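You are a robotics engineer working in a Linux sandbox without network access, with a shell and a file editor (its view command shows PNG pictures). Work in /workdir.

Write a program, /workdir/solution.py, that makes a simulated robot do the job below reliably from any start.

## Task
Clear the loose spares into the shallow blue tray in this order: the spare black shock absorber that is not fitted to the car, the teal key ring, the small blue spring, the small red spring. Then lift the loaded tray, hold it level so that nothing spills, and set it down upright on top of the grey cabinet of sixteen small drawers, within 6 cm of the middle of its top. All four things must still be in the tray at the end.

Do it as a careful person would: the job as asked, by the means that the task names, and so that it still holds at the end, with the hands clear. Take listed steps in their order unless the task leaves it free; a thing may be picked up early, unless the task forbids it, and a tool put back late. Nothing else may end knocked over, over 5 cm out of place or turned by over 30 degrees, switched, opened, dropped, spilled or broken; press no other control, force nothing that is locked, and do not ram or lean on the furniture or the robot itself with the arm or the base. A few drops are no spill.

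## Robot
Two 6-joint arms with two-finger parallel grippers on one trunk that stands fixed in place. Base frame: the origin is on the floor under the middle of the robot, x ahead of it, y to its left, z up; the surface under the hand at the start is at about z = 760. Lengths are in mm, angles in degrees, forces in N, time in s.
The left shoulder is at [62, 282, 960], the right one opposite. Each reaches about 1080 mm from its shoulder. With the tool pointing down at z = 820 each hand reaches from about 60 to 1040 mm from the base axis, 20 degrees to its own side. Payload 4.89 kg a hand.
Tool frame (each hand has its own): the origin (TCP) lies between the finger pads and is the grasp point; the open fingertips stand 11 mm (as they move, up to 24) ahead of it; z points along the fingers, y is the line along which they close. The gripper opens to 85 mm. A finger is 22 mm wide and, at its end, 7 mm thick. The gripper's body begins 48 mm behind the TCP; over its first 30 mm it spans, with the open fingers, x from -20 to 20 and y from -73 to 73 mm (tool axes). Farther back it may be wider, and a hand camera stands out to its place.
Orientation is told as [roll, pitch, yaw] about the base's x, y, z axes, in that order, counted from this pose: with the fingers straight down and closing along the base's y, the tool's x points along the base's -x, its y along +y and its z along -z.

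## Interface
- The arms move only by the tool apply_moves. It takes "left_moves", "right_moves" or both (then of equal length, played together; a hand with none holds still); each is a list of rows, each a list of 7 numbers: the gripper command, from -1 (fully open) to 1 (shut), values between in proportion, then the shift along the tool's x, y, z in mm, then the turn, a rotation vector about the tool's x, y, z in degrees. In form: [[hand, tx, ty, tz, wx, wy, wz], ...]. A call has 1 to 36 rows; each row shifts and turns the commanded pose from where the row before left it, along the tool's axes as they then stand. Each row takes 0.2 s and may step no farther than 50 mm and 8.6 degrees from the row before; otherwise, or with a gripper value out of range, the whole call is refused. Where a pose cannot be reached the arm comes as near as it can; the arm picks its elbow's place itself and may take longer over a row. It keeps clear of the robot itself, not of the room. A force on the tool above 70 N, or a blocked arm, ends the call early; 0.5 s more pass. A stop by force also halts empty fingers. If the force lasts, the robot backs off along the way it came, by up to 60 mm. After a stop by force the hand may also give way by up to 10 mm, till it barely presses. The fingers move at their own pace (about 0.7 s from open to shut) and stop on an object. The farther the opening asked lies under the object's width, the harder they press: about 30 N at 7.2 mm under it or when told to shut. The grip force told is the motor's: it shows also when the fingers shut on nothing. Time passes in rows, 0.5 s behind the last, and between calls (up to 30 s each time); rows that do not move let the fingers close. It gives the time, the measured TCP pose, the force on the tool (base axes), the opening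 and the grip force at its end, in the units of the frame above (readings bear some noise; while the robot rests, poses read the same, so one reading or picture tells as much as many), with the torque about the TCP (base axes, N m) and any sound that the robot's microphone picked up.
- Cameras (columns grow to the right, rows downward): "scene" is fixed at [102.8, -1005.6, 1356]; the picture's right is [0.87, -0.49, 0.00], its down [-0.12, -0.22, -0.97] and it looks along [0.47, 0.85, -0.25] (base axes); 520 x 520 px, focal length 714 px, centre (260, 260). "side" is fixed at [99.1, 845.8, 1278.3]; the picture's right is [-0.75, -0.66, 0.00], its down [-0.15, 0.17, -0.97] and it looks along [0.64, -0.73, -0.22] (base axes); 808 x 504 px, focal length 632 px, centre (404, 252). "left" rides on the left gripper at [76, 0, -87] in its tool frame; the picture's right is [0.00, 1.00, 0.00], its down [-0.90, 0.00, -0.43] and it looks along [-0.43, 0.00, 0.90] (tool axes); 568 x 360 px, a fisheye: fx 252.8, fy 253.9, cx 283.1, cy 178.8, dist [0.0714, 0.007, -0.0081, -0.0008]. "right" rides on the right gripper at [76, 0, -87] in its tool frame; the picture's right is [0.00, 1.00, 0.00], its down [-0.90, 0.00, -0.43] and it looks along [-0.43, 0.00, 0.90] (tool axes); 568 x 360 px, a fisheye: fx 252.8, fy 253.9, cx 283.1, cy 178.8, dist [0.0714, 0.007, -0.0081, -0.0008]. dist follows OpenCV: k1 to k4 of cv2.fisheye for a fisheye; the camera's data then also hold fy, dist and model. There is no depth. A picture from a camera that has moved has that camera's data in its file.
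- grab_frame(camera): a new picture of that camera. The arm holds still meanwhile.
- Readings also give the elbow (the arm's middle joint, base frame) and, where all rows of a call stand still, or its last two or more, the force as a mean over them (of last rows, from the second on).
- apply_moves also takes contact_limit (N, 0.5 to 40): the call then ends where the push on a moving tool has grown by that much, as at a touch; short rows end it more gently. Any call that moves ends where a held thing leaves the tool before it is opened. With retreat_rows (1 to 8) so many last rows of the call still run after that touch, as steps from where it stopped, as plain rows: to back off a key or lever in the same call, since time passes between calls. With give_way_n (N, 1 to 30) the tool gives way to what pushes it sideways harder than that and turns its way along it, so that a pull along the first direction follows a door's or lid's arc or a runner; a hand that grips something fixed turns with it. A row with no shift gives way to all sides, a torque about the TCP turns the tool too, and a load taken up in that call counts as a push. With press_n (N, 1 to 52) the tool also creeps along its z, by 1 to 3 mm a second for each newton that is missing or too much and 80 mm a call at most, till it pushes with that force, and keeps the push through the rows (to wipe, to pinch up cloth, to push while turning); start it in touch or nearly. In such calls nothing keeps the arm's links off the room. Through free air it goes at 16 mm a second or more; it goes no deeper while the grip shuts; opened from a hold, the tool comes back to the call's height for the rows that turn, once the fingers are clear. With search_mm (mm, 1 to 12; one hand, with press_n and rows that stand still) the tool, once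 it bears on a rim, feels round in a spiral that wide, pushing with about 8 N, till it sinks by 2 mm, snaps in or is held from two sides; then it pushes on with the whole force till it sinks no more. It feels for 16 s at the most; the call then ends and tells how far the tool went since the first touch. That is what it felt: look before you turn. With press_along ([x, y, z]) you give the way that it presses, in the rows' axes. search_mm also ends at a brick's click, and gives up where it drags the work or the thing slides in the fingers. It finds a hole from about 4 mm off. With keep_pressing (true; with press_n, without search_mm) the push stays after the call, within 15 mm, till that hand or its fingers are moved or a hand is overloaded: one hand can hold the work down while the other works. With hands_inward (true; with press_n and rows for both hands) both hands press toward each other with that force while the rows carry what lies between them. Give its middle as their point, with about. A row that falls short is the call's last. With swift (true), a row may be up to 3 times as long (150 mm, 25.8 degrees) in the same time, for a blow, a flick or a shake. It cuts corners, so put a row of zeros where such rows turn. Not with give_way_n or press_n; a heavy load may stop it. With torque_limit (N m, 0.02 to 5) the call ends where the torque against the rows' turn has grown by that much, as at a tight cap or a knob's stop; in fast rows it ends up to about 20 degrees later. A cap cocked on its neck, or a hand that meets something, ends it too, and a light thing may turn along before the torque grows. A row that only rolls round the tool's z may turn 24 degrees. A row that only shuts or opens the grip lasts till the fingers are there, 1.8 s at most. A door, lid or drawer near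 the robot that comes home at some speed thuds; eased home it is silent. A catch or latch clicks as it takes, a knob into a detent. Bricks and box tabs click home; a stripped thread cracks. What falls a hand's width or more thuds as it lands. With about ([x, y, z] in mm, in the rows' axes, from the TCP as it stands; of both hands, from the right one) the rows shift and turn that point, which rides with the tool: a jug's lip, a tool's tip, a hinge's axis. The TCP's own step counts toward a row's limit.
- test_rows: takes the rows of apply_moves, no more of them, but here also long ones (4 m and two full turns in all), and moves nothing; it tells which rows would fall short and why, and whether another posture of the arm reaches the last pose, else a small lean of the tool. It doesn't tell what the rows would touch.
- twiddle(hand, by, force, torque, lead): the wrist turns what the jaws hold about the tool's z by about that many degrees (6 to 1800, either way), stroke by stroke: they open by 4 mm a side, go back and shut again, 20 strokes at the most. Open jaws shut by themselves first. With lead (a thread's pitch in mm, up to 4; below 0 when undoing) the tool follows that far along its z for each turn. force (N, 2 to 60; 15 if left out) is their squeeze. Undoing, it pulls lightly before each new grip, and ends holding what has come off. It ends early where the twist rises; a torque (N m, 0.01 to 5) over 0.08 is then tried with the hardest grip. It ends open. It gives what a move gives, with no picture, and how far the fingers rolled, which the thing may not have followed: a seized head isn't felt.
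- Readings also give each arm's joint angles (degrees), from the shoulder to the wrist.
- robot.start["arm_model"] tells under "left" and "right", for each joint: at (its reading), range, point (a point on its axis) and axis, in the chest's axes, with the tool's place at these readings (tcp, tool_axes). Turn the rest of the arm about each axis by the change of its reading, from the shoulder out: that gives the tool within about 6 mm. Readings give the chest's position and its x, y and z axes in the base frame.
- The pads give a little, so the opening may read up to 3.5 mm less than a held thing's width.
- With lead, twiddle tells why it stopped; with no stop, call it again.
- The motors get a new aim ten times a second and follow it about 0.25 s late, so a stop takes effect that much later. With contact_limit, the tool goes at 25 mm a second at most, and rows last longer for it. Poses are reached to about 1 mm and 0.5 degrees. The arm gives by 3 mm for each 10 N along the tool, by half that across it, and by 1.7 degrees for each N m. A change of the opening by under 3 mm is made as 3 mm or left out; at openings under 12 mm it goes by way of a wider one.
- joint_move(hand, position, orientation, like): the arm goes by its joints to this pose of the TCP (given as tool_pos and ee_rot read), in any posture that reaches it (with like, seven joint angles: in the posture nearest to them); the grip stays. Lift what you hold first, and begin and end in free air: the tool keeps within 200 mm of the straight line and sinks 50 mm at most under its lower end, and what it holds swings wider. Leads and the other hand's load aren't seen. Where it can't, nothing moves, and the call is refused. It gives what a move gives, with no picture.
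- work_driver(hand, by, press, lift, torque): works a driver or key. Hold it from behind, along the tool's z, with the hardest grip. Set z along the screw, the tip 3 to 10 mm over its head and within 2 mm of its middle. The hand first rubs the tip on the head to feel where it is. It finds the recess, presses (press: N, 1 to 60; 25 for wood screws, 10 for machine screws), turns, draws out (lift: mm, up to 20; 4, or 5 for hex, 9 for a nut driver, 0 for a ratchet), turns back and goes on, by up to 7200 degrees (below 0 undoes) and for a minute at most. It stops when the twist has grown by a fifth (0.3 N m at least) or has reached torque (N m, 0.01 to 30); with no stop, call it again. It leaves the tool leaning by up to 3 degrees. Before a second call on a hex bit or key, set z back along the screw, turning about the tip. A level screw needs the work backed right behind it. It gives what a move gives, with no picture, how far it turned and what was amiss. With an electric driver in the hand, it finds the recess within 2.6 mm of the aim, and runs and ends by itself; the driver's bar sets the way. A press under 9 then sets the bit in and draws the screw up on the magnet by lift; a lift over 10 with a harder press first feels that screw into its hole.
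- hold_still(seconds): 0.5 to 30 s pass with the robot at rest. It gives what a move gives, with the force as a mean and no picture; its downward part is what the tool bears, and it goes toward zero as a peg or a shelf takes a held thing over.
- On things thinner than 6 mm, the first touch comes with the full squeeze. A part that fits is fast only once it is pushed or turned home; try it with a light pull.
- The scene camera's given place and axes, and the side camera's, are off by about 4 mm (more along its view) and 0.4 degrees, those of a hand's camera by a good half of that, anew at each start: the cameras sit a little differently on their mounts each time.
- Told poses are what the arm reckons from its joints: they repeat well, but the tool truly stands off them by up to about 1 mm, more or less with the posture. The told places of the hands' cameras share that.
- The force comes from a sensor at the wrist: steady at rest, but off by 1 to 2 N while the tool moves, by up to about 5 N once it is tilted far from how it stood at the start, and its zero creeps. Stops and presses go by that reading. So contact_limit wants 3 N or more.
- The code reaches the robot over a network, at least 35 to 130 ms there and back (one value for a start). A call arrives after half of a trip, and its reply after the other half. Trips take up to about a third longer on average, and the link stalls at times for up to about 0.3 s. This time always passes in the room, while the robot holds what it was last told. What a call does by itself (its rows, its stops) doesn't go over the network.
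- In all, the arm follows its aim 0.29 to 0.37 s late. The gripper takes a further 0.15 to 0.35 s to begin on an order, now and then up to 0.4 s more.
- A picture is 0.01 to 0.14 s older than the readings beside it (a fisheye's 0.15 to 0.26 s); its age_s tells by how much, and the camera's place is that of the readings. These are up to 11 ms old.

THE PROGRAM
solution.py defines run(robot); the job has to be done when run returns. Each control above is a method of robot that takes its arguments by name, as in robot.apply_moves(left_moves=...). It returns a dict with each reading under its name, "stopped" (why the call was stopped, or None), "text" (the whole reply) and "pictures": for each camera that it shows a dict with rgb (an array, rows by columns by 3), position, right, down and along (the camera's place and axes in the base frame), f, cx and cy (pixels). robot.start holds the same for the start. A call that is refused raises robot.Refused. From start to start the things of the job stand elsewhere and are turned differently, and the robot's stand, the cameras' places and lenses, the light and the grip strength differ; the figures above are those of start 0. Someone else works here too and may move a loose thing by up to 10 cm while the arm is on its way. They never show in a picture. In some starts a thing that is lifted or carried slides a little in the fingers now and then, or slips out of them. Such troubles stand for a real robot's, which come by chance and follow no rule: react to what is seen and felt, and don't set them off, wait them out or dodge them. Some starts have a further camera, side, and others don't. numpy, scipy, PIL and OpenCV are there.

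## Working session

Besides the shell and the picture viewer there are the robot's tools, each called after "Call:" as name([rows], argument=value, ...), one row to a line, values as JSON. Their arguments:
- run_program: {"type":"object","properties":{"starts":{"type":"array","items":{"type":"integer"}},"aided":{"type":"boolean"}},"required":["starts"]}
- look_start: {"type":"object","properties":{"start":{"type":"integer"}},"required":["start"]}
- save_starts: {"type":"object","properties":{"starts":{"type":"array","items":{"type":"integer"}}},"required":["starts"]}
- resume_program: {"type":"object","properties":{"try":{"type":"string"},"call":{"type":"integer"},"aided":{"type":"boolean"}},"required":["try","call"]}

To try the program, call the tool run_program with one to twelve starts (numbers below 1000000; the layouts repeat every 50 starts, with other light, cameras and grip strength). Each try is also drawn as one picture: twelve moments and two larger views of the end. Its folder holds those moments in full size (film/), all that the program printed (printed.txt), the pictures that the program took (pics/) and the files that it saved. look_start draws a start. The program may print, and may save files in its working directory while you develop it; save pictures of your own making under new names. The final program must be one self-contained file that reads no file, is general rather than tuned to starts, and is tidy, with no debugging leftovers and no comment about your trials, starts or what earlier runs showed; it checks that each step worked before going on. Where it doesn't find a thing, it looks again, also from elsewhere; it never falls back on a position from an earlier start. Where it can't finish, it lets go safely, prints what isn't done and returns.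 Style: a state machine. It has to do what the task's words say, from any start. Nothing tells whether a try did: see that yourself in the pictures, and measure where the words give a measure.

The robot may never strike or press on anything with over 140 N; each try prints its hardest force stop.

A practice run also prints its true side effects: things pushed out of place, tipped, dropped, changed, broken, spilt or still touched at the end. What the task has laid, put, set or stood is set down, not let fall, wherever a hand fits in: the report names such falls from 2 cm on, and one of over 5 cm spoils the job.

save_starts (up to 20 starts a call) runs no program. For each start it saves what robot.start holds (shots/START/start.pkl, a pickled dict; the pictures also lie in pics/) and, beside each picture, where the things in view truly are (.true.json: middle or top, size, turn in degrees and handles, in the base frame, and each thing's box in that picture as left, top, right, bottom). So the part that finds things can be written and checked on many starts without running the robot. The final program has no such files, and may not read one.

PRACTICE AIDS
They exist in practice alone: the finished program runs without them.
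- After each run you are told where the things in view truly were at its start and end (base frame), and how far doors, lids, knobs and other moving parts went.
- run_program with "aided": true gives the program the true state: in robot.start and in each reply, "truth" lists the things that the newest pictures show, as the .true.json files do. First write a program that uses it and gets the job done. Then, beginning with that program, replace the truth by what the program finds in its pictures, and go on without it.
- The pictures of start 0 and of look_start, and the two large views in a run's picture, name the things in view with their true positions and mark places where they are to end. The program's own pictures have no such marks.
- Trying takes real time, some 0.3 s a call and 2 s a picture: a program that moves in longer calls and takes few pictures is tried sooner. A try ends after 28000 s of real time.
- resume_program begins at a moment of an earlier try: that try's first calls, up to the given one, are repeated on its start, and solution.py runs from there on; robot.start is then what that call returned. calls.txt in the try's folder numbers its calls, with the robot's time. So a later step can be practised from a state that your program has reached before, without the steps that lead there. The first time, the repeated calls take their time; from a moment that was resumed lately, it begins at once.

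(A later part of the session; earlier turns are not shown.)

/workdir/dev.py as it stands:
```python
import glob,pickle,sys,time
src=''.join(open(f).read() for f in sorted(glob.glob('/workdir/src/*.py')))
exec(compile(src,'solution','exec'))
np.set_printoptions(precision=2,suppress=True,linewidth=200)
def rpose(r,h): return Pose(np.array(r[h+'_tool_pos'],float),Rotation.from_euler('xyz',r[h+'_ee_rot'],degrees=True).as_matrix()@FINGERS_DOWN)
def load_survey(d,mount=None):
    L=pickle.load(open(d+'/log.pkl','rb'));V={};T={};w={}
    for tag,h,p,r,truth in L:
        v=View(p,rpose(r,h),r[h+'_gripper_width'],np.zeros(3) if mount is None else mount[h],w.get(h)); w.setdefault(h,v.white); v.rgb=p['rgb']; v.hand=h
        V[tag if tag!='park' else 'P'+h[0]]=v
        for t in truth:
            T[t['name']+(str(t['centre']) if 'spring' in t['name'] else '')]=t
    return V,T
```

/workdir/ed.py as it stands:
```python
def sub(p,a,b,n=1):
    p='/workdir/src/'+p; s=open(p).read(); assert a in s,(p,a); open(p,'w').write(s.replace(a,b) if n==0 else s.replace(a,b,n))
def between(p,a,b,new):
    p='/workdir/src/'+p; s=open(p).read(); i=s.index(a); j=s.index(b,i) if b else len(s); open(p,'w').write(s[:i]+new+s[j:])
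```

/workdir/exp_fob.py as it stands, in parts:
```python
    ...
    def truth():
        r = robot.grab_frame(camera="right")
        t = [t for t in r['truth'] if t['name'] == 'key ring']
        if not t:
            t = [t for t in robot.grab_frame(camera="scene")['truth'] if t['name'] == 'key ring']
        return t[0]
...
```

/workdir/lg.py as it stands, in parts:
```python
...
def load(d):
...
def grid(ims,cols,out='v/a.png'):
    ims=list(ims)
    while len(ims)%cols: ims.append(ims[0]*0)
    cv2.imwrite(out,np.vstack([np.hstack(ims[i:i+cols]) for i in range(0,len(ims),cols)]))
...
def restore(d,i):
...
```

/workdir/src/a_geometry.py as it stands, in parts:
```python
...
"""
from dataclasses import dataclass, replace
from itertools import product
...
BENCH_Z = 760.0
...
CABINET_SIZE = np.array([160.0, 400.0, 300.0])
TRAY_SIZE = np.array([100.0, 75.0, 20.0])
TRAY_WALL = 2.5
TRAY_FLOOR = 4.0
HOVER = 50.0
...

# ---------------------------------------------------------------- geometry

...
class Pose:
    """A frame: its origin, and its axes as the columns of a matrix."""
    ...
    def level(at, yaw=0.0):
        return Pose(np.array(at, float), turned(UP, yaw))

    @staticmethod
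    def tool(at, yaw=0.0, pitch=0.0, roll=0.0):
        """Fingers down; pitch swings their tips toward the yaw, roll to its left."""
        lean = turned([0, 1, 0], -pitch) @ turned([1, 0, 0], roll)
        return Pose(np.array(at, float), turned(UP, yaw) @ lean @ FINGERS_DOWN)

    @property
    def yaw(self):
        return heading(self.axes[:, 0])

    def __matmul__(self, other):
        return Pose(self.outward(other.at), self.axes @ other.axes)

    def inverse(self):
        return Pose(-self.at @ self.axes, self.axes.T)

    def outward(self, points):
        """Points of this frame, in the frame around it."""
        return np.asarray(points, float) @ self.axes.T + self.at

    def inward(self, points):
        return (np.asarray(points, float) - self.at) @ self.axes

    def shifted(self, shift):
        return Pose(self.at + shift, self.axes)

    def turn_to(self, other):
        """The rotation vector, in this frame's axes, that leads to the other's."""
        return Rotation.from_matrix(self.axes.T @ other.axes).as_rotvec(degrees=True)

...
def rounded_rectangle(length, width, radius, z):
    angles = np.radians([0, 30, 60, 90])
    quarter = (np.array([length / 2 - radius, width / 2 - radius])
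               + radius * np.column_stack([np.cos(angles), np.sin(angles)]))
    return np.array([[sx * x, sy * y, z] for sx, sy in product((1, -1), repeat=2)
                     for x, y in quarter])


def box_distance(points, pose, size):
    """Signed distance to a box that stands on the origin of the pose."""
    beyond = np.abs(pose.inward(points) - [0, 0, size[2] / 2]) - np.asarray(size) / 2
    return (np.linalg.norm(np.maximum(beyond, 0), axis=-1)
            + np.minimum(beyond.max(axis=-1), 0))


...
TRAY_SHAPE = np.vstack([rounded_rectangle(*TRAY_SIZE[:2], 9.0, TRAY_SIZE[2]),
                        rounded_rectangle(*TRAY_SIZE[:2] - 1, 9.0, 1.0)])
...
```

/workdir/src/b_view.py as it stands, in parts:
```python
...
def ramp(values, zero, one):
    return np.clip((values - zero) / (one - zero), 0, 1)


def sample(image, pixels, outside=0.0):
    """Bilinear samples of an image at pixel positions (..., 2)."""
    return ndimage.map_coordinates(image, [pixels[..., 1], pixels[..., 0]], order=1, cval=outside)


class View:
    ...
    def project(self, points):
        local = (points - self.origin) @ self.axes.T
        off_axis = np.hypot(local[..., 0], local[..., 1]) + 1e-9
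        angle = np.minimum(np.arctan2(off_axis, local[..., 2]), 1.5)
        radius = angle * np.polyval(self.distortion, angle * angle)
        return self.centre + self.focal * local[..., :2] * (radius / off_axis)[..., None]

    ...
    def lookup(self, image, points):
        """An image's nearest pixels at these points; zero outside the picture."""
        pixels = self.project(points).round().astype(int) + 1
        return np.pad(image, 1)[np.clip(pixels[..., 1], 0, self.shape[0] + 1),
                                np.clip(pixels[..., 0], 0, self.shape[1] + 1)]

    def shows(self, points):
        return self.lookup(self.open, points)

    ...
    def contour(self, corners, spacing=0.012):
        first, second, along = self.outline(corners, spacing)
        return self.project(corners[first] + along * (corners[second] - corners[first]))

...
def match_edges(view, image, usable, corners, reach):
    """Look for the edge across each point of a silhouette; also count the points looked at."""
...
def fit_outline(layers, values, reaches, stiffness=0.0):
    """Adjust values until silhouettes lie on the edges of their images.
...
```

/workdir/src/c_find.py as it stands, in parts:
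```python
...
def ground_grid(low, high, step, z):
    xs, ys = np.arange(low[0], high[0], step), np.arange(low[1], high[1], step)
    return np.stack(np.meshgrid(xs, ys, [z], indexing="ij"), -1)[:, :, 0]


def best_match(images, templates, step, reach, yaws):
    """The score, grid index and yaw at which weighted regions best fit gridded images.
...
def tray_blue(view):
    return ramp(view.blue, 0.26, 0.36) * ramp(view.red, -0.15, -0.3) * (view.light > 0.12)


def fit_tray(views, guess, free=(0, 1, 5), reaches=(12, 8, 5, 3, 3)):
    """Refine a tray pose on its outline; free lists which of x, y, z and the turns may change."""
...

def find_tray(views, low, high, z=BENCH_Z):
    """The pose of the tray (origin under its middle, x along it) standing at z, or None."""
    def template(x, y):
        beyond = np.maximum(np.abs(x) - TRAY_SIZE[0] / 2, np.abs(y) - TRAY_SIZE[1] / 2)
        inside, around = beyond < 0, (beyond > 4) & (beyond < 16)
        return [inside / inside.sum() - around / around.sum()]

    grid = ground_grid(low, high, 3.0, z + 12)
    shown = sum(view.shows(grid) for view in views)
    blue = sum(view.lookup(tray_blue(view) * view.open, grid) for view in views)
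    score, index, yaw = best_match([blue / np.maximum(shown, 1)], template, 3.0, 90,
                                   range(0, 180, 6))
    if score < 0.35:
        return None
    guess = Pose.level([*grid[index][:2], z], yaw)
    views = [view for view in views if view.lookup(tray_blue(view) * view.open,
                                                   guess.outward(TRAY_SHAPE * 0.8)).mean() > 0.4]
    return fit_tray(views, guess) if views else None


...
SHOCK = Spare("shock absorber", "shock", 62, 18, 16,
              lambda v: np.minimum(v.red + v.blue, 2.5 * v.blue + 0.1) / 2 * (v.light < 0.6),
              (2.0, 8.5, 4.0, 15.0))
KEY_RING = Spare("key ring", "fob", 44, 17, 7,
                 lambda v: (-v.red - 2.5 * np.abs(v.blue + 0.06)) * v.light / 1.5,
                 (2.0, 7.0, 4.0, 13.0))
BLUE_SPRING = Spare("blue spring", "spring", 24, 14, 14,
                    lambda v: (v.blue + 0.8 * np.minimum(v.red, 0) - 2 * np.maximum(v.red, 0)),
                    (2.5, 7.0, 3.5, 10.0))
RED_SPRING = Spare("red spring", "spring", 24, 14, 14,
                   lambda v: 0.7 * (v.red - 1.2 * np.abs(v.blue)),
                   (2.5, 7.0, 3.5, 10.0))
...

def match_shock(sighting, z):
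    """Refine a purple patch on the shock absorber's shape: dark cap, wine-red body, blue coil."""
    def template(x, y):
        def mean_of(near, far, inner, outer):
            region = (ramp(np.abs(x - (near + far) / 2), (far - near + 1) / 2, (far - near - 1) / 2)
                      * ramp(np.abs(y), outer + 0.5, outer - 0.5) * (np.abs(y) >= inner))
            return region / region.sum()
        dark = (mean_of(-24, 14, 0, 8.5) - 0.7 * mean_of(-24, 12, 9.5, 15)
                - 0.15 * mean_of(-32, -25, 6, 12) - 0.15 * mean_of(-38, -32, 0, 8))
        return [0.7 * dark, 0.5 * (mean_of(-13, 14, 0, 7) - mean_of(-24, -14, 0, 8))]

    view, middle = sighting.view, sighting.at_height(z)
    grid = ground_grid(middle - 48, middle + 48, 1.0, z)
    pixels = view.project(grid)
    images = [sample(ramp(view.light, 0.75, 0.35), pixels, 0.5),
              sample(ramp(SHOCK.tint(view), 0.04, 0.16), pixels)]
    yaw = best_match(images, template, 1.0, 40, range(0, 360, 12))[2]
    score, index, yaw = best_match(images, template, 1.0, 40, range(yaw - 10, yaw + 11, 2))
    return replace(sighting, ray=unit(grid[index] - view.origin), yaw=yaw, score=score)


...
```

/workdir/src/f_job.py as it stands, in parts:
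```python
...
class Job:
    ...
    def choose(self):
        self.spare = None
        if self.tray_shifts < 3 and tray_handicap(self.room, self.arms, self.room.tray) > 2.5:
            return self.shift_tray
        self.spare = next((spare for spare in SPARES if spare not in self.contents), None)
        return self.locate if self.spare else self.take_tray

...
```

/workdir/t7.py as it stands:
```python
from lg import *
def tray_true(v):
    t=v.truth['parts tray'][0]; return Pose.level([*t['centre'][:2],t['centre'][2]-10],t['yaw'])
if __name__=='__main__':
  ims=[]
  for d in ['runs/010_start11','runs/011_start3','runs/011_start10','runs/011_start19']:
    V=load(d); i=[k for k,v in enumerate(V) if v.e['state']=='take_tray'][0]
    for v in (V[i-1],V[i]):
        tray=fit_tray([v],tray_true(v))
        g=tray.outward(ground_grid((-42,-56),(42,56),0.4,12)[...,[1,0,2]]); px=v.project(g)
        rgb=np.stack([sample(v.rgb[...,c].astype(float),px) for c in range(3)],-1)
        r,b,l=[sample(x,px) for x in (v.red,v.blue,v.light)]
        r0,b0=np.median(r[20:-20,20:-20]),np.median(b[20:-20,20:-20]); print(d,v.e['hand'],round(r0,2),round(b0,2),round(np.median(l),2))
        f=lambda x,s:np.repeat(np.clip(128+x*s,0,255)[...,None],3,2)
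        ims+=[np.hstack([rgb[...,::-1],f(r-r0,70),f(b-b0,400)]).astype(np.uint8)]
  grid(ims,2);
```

View /workdir/v/a.png

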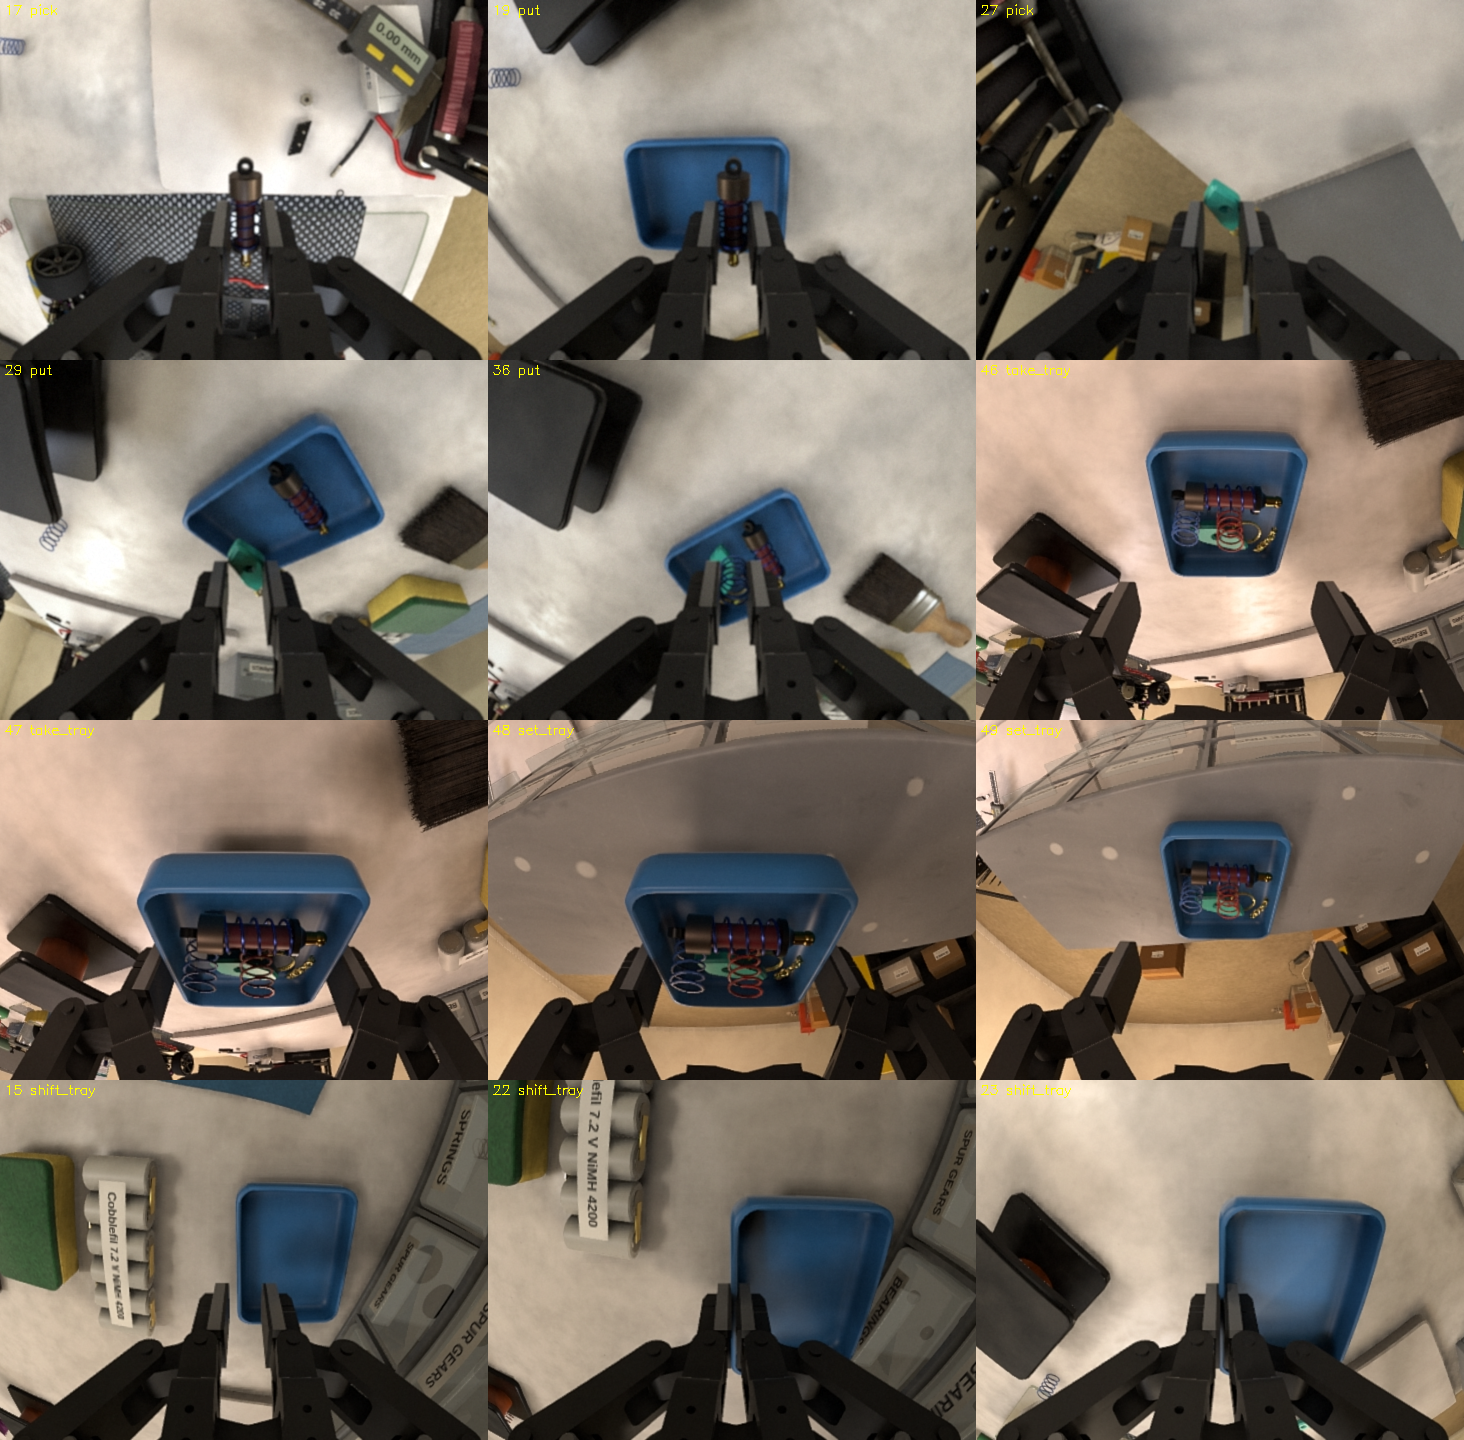

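```bash
cd /workdir && python - <<'E'
from lg import *
best=[]
for d in sorted(glob.glob('runs/01[01]_start*')):
    V=load(d); job=restore(d,1); C=job.room.cabinet
    for i,v in enumerate(V):
        e=C.inward(v.origin)
        if -125<e[0]<-60 and e[2]>200: print(d,i,v.e['state'],e)
        elif e[0]>-140: print('   side',d,i,v.e['state'],e)
E
```

```text
   side runs/010_start11 16 pick [ -98.04 -468.68  176.3 ]
   side runs/010_start11 17 pick [ -99.25 -470.78  177.9 ]
runs/010_start11 45 set_tray [-98.26  -1.34 392.24]
runs/010_start11 46 set_tray [-124.86    1.1   436.15]
   side runs/011_start10 16 pick [-108.48 -604.51  184.55]
   side runs/011_start10 17 pick [-110.97 -601.71  183.95]
   side runs/011_start10 21 locate [ -45.76 -412.47  183.07]
   side runs/011_start10 22 locate [-128.39 -345.44  159.37]
   side runs/011_start10 23 pick [ -75.2  -304.51  129.15]
   side runs/011_start10 24 pick [ -73.51 -305.23  130.44]
runs/011_start10 45 set_tray [-97.84   0.23 394.44]
runs/011_start10 46 set_tray [-123.94   -1.27  437.92]
   side runs/011_start17 21 pick [ -98.63 -608.12  185.47]
   side runs/011_start17 22 pick [ -97.34 -606.12  182.57]
   side runs/011_start19 21 pick [-109.51 -616.88  177.35]
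   side runs/011_start19 22 pick [-107.21 -617.17  172.75]
runs/011_start19 50 set_tray [-98.9   -0.16 391.46]
   side runs/011_start19 51 set_tray [-125.7     0.21  434.26]
runs/011_start3 15 locate [-107.65 -427.07  212.2 ]
   side runs/011_start3 16 pick [ -97.87 -481.81  179.68]
   side runs/011_start3 17 pick [ -98.56 -482.43  181.09]
   side runs/011_start3 21 locate [ -35.2  -403.65  198.86]
   side runs/011_start3 22 locate [-120.4  -337.87  172.64]
   side runs/011_start3 23 pick [  28.25 -261.94  197.29]
   side runs/011_start3 24 locate [ -31.1  -402.86  184.13]
   side runs/011_start3 25 locate [-116.11 -339.79  158.25]
   side runs/011_start3 26 pick [ -26.08 -373.21  135.76]
   side runs/011_start3 27 pick [ -25.31 -373.78  137.37]
runs/011_start3 48 set_tray [-99.57  13.81 391.67]
runs/011_start3 49 set_tray [-123.62   17.54  434.57]
```

```bash
cd /workdir && python - <<'E'
from lg import *
ims=[]
for d,idx in [('runs/010_start11',[45,46]),('runs/011_start10',[45,23])]:
    V=load(d); job=restore(d,1); C=job.room.cabinet
    for i in idx:
        v=V[i]
        # picture on the plane 20 mm behind... vertical plane x=-80 for side, horizontal plane z=top-45 for top views
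        if i!=23:
            g=ground_grid((-125,-110),(-70,110),0.25,300-45)
            g=C.outward(g)
        else:
            a=ground_grid((-125,0),(-70,220),0.25,0); g=C.outward(np.stack([a[...,0],np.full(a.shape[:2],-180.),a[...,1]],-1))
        px=v.project(g); rgb=np.stack([sample(v.rgb[...,c].astype(float),px) for c in range(3)],-1)[...,::-1]
        rgb=np.clip(rgb*1.5,0,255).astype(np.uint8).copy()
        for x in (-80,-90,-100): cv2.line(rgb,(0,int((x+125)*4)),(20,int((x+125)*4)),(0,255,255),1)
        ims.append(rgb)
grid(ims,1)
E
```

```text
(no output)
```

View /workdir/v/a.png

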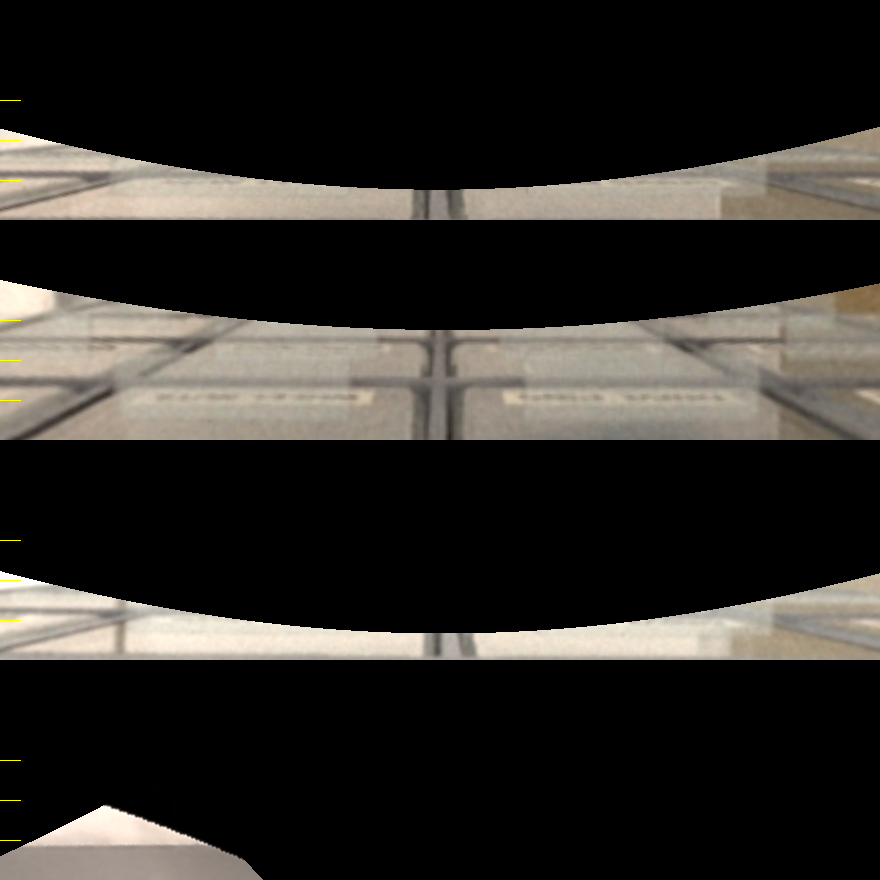

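```bash
cd /workdir && cp -r src src_old1 && python - <<'E'
from ed import *
sub('a_geometry.py','''TRAY_SIZE = np.array([100.0, 75.0, 20.0])
TRAY_WALL = 2.5
''','''DRAWER_PULL = 12.0
TRAY_SIZE = np.array([100.0, 75.0, 20.0])
TRAY_WALL = 3.0
''')
sub('a_geometry.py','''    def __matmul__(self, other):''','''    @property
    def tilt(self):
        return float(np.degrees(np.arccos(np.clip(self.axes[2, 2], -1, 1))))

    def __matmul__(self, other):''')
sub('a_geometry.py','from dataclasses','from collections import Counter\nfrom dataclasses')

between('c_find.py','def find_tray(','# ------','''def fit_standing_tray(views, guess):
    """Refine a level tray pose; the guessed height is kept unless the tray's size belies it."""
    tray = fit_tray(views, guess, free=(0, 1, 2, 5))
    if tray is None or abs(tray.at[2] - guess.at[2]) > 8:
        return tray
    return fit_tray(views, Pose.level([*tray.at[:2], guess.at[2]], tray.yaw), reaches=(5, 3, 3))


def find_tray(views, low, high, z=BENCH_Z):
    """The pose of the tray (origin under its middle, x along it) standing near z, or None."""
    def template(x, y):
        beyond = np.maximum(np.abs(x) - TRAY_SIZE[0] / 2, np.abs(y) - TRAY_SIZE[1] / 2)
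        inside, around = beyond < 0, (beyond > 4) & (beyond < 16)
        return [inside / inside.sum() - around / around.sum()]

    grid = ground_grid(low, high, 3.0, z + 12)
    shown = sum(view.shows(grid) for view in views)
    blue = sum(view.lookup(tray_blue(view) * view.open, grid) for view in views)
    score, index, yaw = best_match([blue / np.maximum(shown, 1)], template, 3.0, 90,
                                   range(0, 180, 6))
    if score < 0.35:
        return None
    guess = Pose.level([*grid[index][:2], z], yaw)
    views = [view for view in views if view.lookup(tray_blue(view) * view.open,
                                                   guess.outward(TRAY_SHAPE * 0.8)).mean() > 0.4]
    return fit_standing_tray(views, guess)


''')
between('c_find.py','def match_shock','    view, middle = sighting','''def band(x, y, near, far, inner, outer):
    """Weights that average over near < x < far and inner < |y| < outer."""
    region = (ramp(np.abs(x - (near + far) / 2), (far - near + 1) / 2, (far - near - 1) / 2)
              * ramp(np.abs(y), outer + 0.5, outer - 0.5) * (np.abs(y) >= inner))
    return region / region.sum()


def match_shock(sighting, z):
    """Refine a purple patch on the shock absorber's shape: dark cap, wine-red body, blue coil."""
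    def template(x, y):
        dark = (band(x, y, -24, 14, 0, 8.5) - 0.7 * band(x, y, -24, 12, 9.5, 15)
                - 0.15 * band(x, y, -32, -25, 6, 12) - 0.15 * band(x, y, -38, -32, 0, 8))
        return [0.7 * dark, 0.5 * (band(x, y, -13, 14, 0, 7) - band(x, y, -24, -14, 0, 8))]

''')
open('src/c_find.py','a').write('''

def spares_in_tray(view, tray):
    """For each spare, how well it shows against the tray's blue, and where in the tray's frame."""
    def shock(x, y):
        return [0.6 * band(x, y, -24, 14, 0, 6) + 0.4 * band(x, y, -31, 31, 0, 2)
                - 0.3 * band(x, y, -20, 20, 11, 15)]

    def fob(x, y):
        return [band(x, y, -17, 17, 0, 5) - 0.5 * band(x, y, -17, 17, 10, 13)]

    def spring(x, y):
        return [(np.hypot(x, y) < 8) / 200]

    grid = ground_grid(TRAY_WALL - TRAY_SIZE / 2, TRAY_SIZE / 2 - TRAY_WALL, 1.0, TRAY_FLOOR + 8)
    pixels = view.project(tray.outward(grid))
    red, blue = (sample(image, pixels) for image in (view.red, view.blue))
    red, blue = red - np.median(red), blue - np.median(blue)
    looks = {SHOCK: (ramp(red, 0.2, 0.5), shock),
             KEY_RING: (ramp(blue, -0.15, -0.3) * ramp(red, 0.1, -0.1), fob),
             BLUE_SPRING: (ramp(blue + 0.7 * np.minimum(red, 0.2), 0.08, 0.2), spring),
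             RED_SPRING: (ramp(red + 0.5 * np.minimum(blue, 0), 0.45, 0.8), spring)}
    unclaimed, found = view.shows(tray.outward(grid)), {}
    for spare, (image, template) in looks.items():
        yaws = (0,) if spare.kind == "spring" else range(0, 360, 4)
        score, index, yaw = best_match([image * unclaimed], template, 1.0, 34, yaws)
        pose = Pose.level([*grid[index][:2], TRAY_FLOOR], yaw)
        found[spare] = score, pose
        if spare is SHOCK and score > 0.6:
            unclaimed = unclaimed & (box_distance(grid, pose, (52, 21, 20)) > 0)
    return found
''')
E
python - <<'E'
import os; os.chdir('/workdir')
import sys; sys.path.insert(0,'/workdir')
from t7 import *
for d in ['runs/010_start11','runs/011_start3','runs/011_start10','runs/011_start19']:
    V=load(d)
    for i,v in enumerate(V):
        if v.e['state'] in('put','take_tray','set_tray') and v.opening>70 and 'parts tray' in v.truth:
            T=tray_true(v); tray=fit_standing_tray([v],T)
            if tray is None: print(d,i,'none'); continue
            f=spares_in_tray(v,tray)
            print(d[-7:],i,v.e['state'][:4],(tray.at-T.at).round(1),' '.join('%.2f(%3.0f %3.0f %3.0f)'%(s,*p.at[:2],p.yaw) for s,p in f.values()))
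E
```

```text
start11 20 put [ 1.2 -0.6  0. ] 0.94( 19  -2 100) 0.00(-47 -34   0) 0.02( 32  26   0) 0.00(-47 -34   0)
start11 27 put [ 1.4 -0.4  0. ] 0.94( 19  -2 100) 0.99(-19  -4  92) 0.03( 34  26   0) 0.00(-47 -34   0)
start11 34 put [ 0.  -1.6  0. ] 0.93( 20  -2 100) 0.99(-20  -4  92) 0.22( -1 -22   0) 0.00( 17 -30   0)
start11 41 put [1.5 0.2 0. ] 0.90( 20  -2 100) 0.99(-18  -4  92) 0.45(  0 -22   0) 0.72( 35  20   0)
start11 42 take [ 0.9 -1.1  0. ] 0.89( 20  -2 100) 0.99(-19  -4  92) 0.38( -1 -22   0) 0.78( 39  24   0)
start11 43 take [2.  1.2 0. ] 0.95( 21  -2 100) 0.91(-15  -2  84) 0.69( -3 -24   0) 0.96( 36  18   0)
start11 44 take [2.7 2.1 0. ] 0.94( 18  -2 104) 0.84(-13  -6  84) 0.46(-33 -26   0) 0.91( 31  20   0)
start11 45 set_ [ 3.8 -0.1  0. ] 0.94( 18  -2 100) 0.81(-14  -2  72) 0.78(-31 -26   0) 0.80( 32  22   0)
start11 46 set_ [ 3.5 -1.   0. ] 0.95( 21  -2 100) 0.86(-15  -2  92) 0.44(  2 -22   0) 0.95( 35  20   0)
_start3 20 put [0.2 1.1 0. ] 0.93(-13   2  88) 0.00(-47 -34   0) 0.00(-47 -34   0) 0.00(-47 -34   0)
_start3 30 put [1.3 0.8 0. ] 0.90(-13   2  88) 0.99( 19  -4  64) 0.00(-35  24   0) 0.00(-47 -34   0)
_start3 37 put [1.3 0.7 0. ] 0.91(-14   2  84) 0.99( 19  -4  64) 0.19(  0 -22   0) 0.00(-47 -34   0)
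_start3 44 put [2.4 0.1 0. ] 0.84(-14   2  84) 0.99( 19  -4  64) 0.19(  0 -22   0) 0.63(  4   4   0)
_start3 45 take [ 1.  -1.1  0. ] 0.87(-14   2  88) 0.99( 19  -2  64) 0.29(  1 -22   0) 0.62(  5   4   0)
_start3 46 take [ 2.1 -0.3  0. ] 0.82(-15   2  88) 0.45(  6 -10 176) 0.23(  3 -24   0) 0.61(  2   2   0)
_start3 47 take [ 2.2 -1.3  0. ] 0.66(-15   2  84) 0.44( 15 -10   4) 0.24( 20 -26   0) 0.12(  2   2   0)
runs/011_start3 48 none
_start3 49 set_ [ 2.1 -1.   0. ] 0.87(-15   2  84) 0.52(  5 -10 176) 0.36(  2 -26   0) 0.62(  2   2   0)
start10 20 put [ 2.1 -0.   0. ] 0.94(-17   0 100) 0.00(-47 -34   0) 0.01( 21 -30   0) 0.00(-47 -34   0)
start10 27 put [ 0.6 -0.1  0. ] 0.92(-17   0 100) 0.99( 20  -2 108) 0.01( 37 -24   0) 0.00(-47 -34   0)
start10 34 put [ 1.1 -1.3  0. ] 0.90(-16   0 100) 0.99( 20  -0 112) 0.62(-34 -16   0) 0.00(-47 -34   0)
start10 41 put [ 0.8 -1.5  0. ] 0.88(-16   0 100) 0.99( 20  -2 112) 0.61(-37 -18   0) 0.51( -2  24   0)
start10 42 take [ 1.  -1.3  0. ] 0.88(-16   0 100) 0.99( 20  -2 112) 0.59(-36 -18   0) 0.49( -2  24   0)
start10 43 take [0.3 1.5 0. ] 0.91(-17  -0 104) 0.96( 13  -2 116) 0.72(-36 -16   0) 0.83(  3  26   0)
runs/011_start10 44 none
runs/011_start10 45 none
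start10 46 set_ [ 2.4 -0.3  0. ] 0.93(-17  -0 -84) 0.94( 13  -2 108) 0.77(-35 -16   0) 0.80(  9  26   0)
start19 25 put [ 0.9 -0.4  0. ] 0.93( 18   0  80) 0.00(  7  20  44) 0.01( 31 -28   0) 0.00(-47 -34   0)
start19 32 put [-1.1 -1.8  0. ] 0.92( 18   0  80) 0.99(-21   4  84) 0.01( 32 -28   0) 0.00(-47 -34   0)
start19 39 put [1.  0.4 0. ] 0.93( 18   0  80) 0.99(-20   4  84) 0.40(  2  22   0) 0.00(-47 -34   0)
start19 46 put [ 1.2 -1.1  0. ] 0.92( 18   0  80) 0.99(-20   4  84) 0.45(  1  24   0) 0.65( 36 -24   0)
start19 47 take [ 0.2 -0.8  0. ] 0.92( 18   0  80) 0.99(-20   4  84) 0.43(  1  24   0) 0.67( 36 -24   0)
start19 48 take [1.5 0.1 0. ] 0.94( 19  -0  84) 0.91(-15   2  84) 0.65(  3  24   0) 0.93( 35 -24   0)
start19 49 take [2.2 0.8 0. ] 0.90( 16  -2  76) 0.78(-12   0  64) 0.26( 28 -10   0) 0.77( 31 -24   0)
runs/011_start19 50 none
start19 51 set_ [ 2.4 -0.1  0. ] 0.96( 20  -0  84) 0.93(-15   0  88) 0.59(  3  24   0) 0.95( 36 -24   0)
```

```bash
cd /workdir && cat > t8.py <<'E'
from t7 import *
ims=[]
for d in sorted(glob.glob('runs/01[01]_start*')):
    V=load(d)
    for i,v in enumerate(V):
        if v.e['state'] in('shift_tray','take_tray','set_tray') and (v.opening<10 or 70<v.opening<80) and 'parts tray' in v.truth:
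            T=tray_true(v); t=v.truth['parts tray'][0]
            tray=fit_tray([v],T.shifted([3,2,-2]),free=range(6))
            print(d[-7:],i,v.e['state'][:5],round(v.opening),t.get('tilt'),None if tray is None else ((tray.at-T.at).round(1),T.turn_to(tray).round(1)))
            if tray is None and len(ims)<6:
                im=np.ascontiguousarray(v.rgb[...,::-1]); cv2.polylines(im,[v.contour(T.outward(TRAY_SHAPE)).astype(np.int32)],True,(0,255,255),1)
                ims+=[im,np.repeat((np.clip(v.blue_over_red/0.3,0,1.5)*170*np.where(v.open,1,0.5)+30*~v.open).astype(np.uint8)[...,None],3,2)]
if ims: grid(ims,2)
E
python t8.py
```

```text
start11 44 take_ 75 0 (array([1.8, 0.9, 0.7]), array([ 0.5, -1.6, -0.3]))
start11 45 set_t 75 0 (array([ 1.5, -0.2,  1.1]), array([ 0.1, -2.4, -0.2]))
_start1 16 shift 0 0 None
_start1 17 shift 0 0 (array([-0.8, -1.7,  1.9]), array([ 4. , -0.1, -1. ]))
_start1 22 shift 4 4 (array([ 1.7, -1.8, -3.6]), array([ 1.9, -2.5,  1.1]))
_start1 23 shift 3 1 (array([ 1.5, -2.3, -0.8]), array([ 2.8,  1.3, -0.5]))
start10 44 take_ 75 0 (array([ 0.2,  2. , -1.1]), array([0.5, 1.6, 0.7]))
start10 45 set_t 75 0 (array([ 2.3,  0.2, -1.9]), array([0.4, 2.1, 0.3]))
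start13 16 shift 4 4 (array([-1.2, -1.9,  1.1]), array([ 7.6, -0.7, -1.7]))
start13 17 shift 3 4 (array([-0.5, -2.1,  2.2]), array([ 3. , -2.8, -2.5]))
start17 16 shift 3 4 (array([ 0.2, -2. , -1.7]), array([-3.9,  1.6,  0.3]))
start17 17 shift 3 4 (array([ 0.9, -2.3, -0.8]), array([-1.9,  3.6, -0.4]))
start19 16 shift 75 0 (array([ 1.5,  0.3, -1.2]), array([ 0.5, -1.7, -0.2]))
start19 17 shift 75 0 (array([ 1.8, -0.3, -2.1]), array([ 0.4, -1.3, -0.1]))
start19 49 take_ 75 0 (array([ 1.5,  0.5, -0.1]), array([ 0.4, -1.3, -0.2]))
start19 50 set_t 75 0 (array([ 1.1,  0.5, -0.5]), array([ 0.1, -2.2, -0.7]))
_start3 47 take_ 75 0 (array([ 2.2, -1.7, -0.8]), array([ 0. ,  0.7, -0.3]))
_start3 48 set_t 75 0 (array([ 1. , -0.8, -0.1]), array([0. , 2.2, 0.3]))
```

View /workdir/v/a.png

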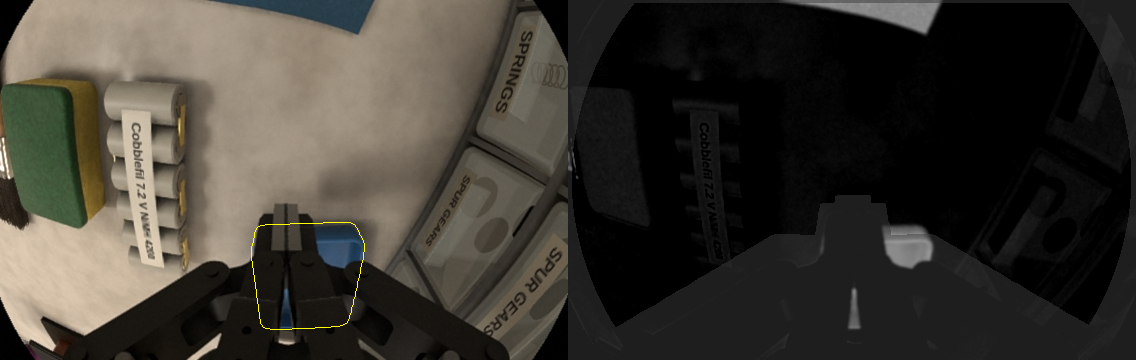

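```bash
cd /workdir && cat > t9.py <<'E'
from t7 import *
ims=[]
for d,i in [('runs/010_start11',44),('runs/011_start10',44),('runs/011_start19',16),('runs/011_start3',47)]:
    v=load(d)[i]; T=tray_true(v); print(v.truth['parts tray'][0])
    s=3; x0,y0=150,115
    im=cv2.resize(np.ascontiguousarray(v.rgb[y0:y0+190,x0:x0+270,::-1]),None,fx=s,fy=s,interpolation=cv2.INTER_CUBIC)
    im=np.clip(im*1.4,0,255).astype(np.uint8)
    for p in (v.contour(T.outward(TRAY_SHAPE),0.03)-[x0,y0]+0.5)*s-0.5: cv2.circle(im,tuple(p.round().astype(int).tolist()),1,(0,255,255),-1)
    ims.append(im)
grid(ims,2)
E
python t9.py
```

```text
{'name': 'parts tray', 'centre': [634.0, -170.0, 800.0], 'size': [100.0, 75.0, 20.0], 'yaw': -130.0, 'tilt': 0, 'foot_top_z': [790.0, 810.0]}
{'name': 'parts tray', 'centre': [641.0, 79.0, 800.0], 'size': [100.0, 75.0, 20.0], 'yaw': 90.0, 'tilt': 0, 'foot_top_z': [790.0, 810.0]}
{'name': 'parts tray', 'centre': [776.0, 252.0, 800.0], 'size': [100.0, 75.0, 20.0], 'yaw': 175.0, 'tilt': 0, 'foot_top_z': [790.0, 810.0]}
{'name': 'parts tray', 'centre': [531.0, -9.0, 800.0], 'size': [100.0, 75.0, 20.0], 'yaw': -30.0, 'tilt': 0, 'foot_top_z': [790.0, 810.0]}
```

View /workdir/v/a.png

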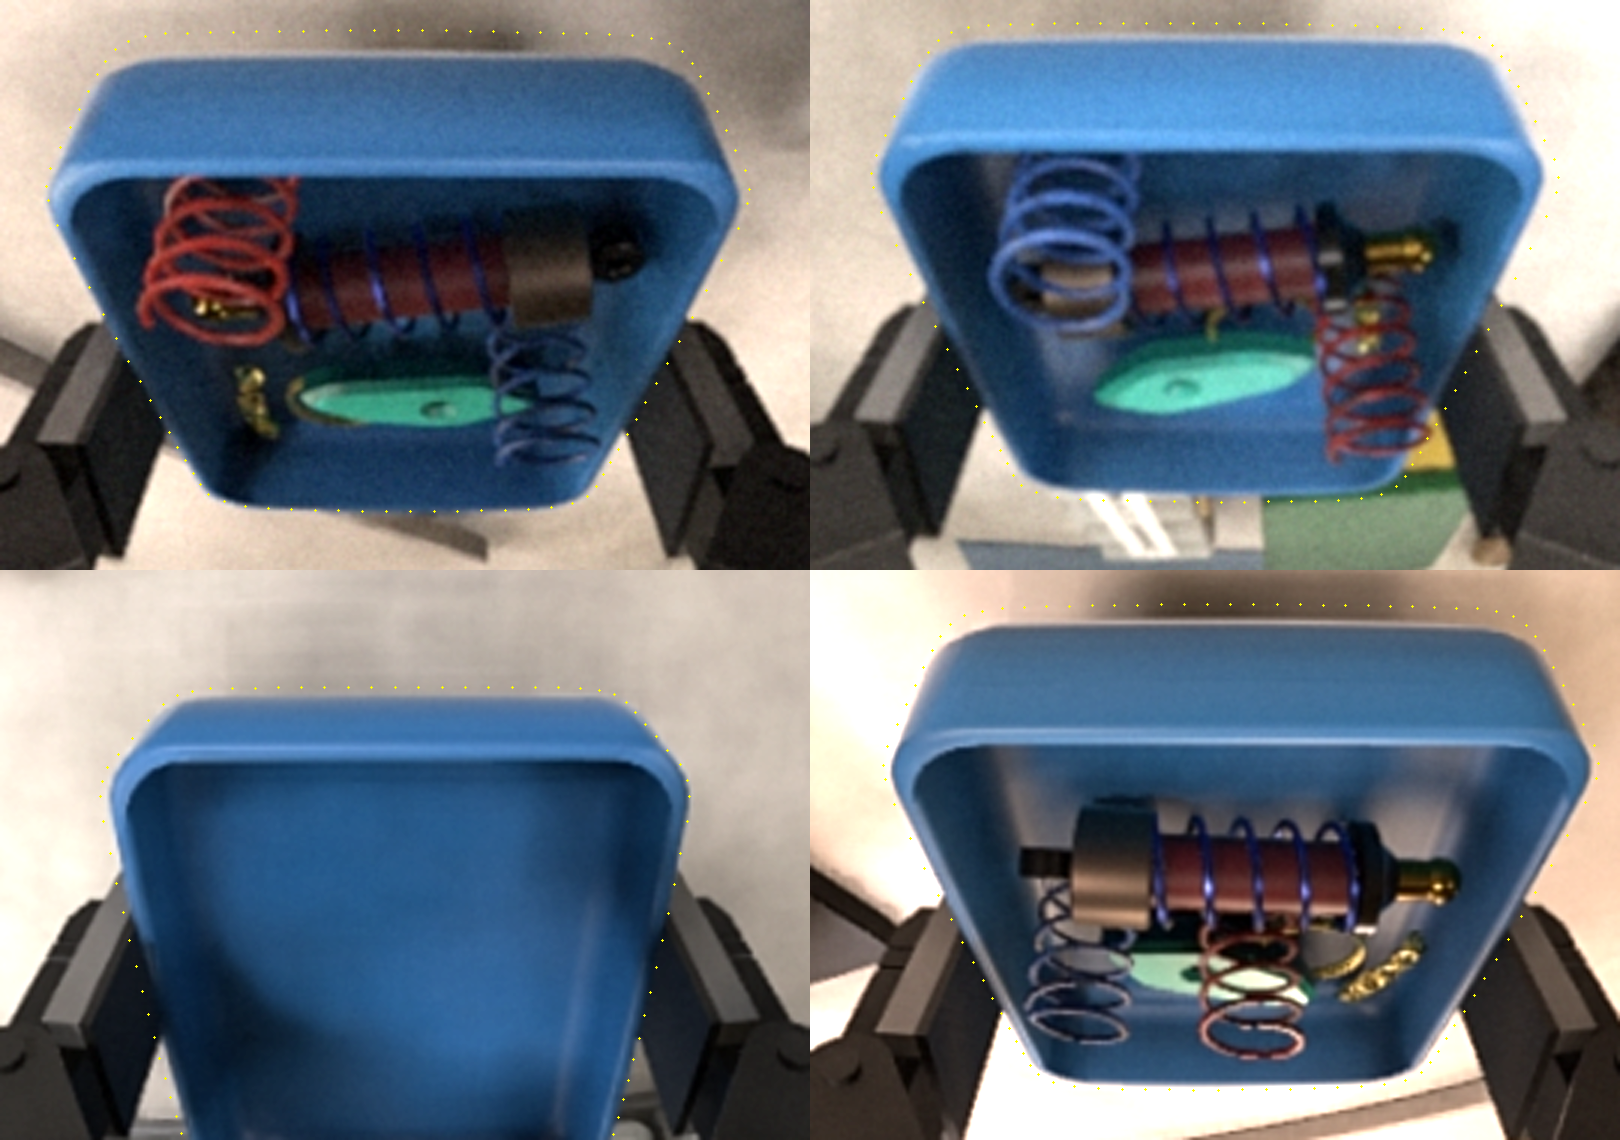

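```bash
cd /workdir && cat > t10.py <<'E'
from t7 import *
S=[]
for d in sorted(glob.glob('runs/01[01]_start*')):
    V=load(d); k=0
    for i,v in enumerate(V):
        if v.e['state'] in('shift_tray','take_tray','set_tray','put') and v.opening>70 and 'parts tray' in v.truth and v.truth['parts tray'][0]['tilt']==0:
            if v.e['state']=='put':
                k+=1
                if k>1: continue
            S.append((v,tray_true(v),d[-7:],i))
print(len(S))
def shape(p): return np.vstack([rounded_rectangle(100-2*p[0],75-2*p[0],p[1],p[2]),rounded_rectangle(100-2*p[3],75-2*p[3],p[1]-p[3]+p[0],p[4])])
p=np.array([0,9,20,1.5,2.5]); Q=[np.zeros(3) for s in S]
for it in range(5):
    M=[]
    for k,(v,T,*_) in enumerate(S):
        im=np.clip(v.blue_over_red/0.3,0,1.5)
        body=lambda q:(T@Pose.level([q[0],q[1],0],q[2])).outward(shape(p))
        Q[k],sh=fit_outline([(v,im,v.open,body)],Q[k],(8,5,3))
        M.append((match_edges(v,im,v.open,body(Q[k]),4)[0],sh))
    def res(x):
        out=[]
        for k,((v,T,*_),((f,s,a,n,fo),sh)) in enumerate(zip(S,M)):
            q=x[5+3*k:8+3*k]; c=(T@Pose.level([q[0],q[1],0],q[2])).outward(shape(x[:5]))
            out.append(((v.project(c[f]+a*(c[s]-c[f]))-fo)*n).sum(1))
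        return np.concatenate(out)
    r=least_squares(res,np.concatenate([p,*Q]),loss='cauchy',max_nfev=10); p=r.x[:5]; Q=list(r.x[5:].reshape(-1,3))
    print(p,np.median(np.abs(r.fun)),np.mean([m[1] for m in M]),min(m[1] for m in M))
D=np.array([T.axes@[q[0],q[1],0] for (v,T,*_),q in zip(S,Q)]); print(D.mean(0),D.std(0))
E
python t10.py
```

```text
39
[ 0.21  9.84 18.88  1.23  3.35] 0.2430883001165532 0.9031792955583656 0.5287356321839081
[ 0.2   9.82 18.84  1.22  3.3 ] 0.2397153810481454 0.981813583080681 0.6227544910179641
[ 0.2   9.82 18.84  1.22  3.29] 0.23961389581611692 0.9824307068552067 0.6287425149700598
[ 0.2   9.82 18.84  1.22  3.29] 0.24001143110788253 0.9819682397597407 0.6227544910179641
[ 0.2   9.82 18.84  1.22  3.29] 0.23964486122755757 0.9822762428453211 0.6287425149700598
[ 0.79 -0.29  0.  ] [0.77 0.59 0.  ]
```

```bash
cd /workdir && python - <<'E'
from ed import *
between('a_geometry.py','TRAY_SHAPE =','CABINET_SHAPE','''TRAY_SHAPE = np.vstack([rounded_rectangle(*TRAY_SIZE[:2] - 0.4, 9.8, 18.8),
                        rounded_rectangle(*TRAY_SIZE[:2] - 2.4, 8.8, 3.3)])
''')
E
python t8.py
```

```text
start11 44 take_ 75 0 (array([ 0.9, -0.1,  1. ]), array([ 0.4,  0.3, -0.2]))
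start11 45 set_t 75 0 (array([ 0.2, -0.2,  1.3]), array([ 0.1, -0.4, -0.1]))
_start1 16 shift 0 0 None
_start1 17 shift 0 0 (array([-6.9, -3.7,  4.6]), array([ 1.5, -0. , -1. ]))
_start1 22 shift 4 4 (array([-0.1, -0.7,  0.4]), array([ 4. , -1.2,  0.2]))
_start1 23 shift 3 1 (array([-0.3, -1.9,  1.6]), array([ 2.3,  1.3, -0.6]))
start10 44 take_ 75 0 (array([ 0.2,  0.6, -0.8]), array([ 0.5, -0.3,  0.6]))
start10 45 set_t 75 0 (array([ 1. ,  0.2, -1.6]), array([0.3, 0.2, 0.2]))
start13 16 shift 4 4 (array([-0.4,  0.2, -0.4]), array([ 3. , -2. ,  0.7]))
start13 17 shift 3 4 (array([0.8, 0.2, 0.3]), array([-1.5, -4.3, -0. ]))
start17 16 shift 3 4 (array([ 0.4, -0.6, -1.6]), array([-1.4,  1.9,  0.5]))
start17 17 shift 3 4 (array([-1.1, -2. ,  2.6]), array([-3.4,  2.7, -1.1]))
start19 16 shift 75 0 (array([ 0.1,  0.4, -0.2]), array([ 0.6, -0.3, -0.1]))
start19 17 shift 75 0 (array([ 0.2, -0.1, -0.8]), array([ 0.7, -0.3, -0.1]))
start19 49 take_ 75 0 (array([-0. ,  0.7,  0.4]), array([ 0.4,  0.5, -0.2]))
start19 50 set_t 75 0 (array([-0.1,  0.5, -0.3]), array([ 0.1, -0.2, -0.6]))
_start3 47 take_ 75 0 (array([ 0.3, -0.6,  0.2]), array([ 0. , -0.6, -0.4]))
_start3 48 set_t 75 0 (array([-0.2, -0.6,  0.1]), array([0. , 0.2, 0.2]))
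```

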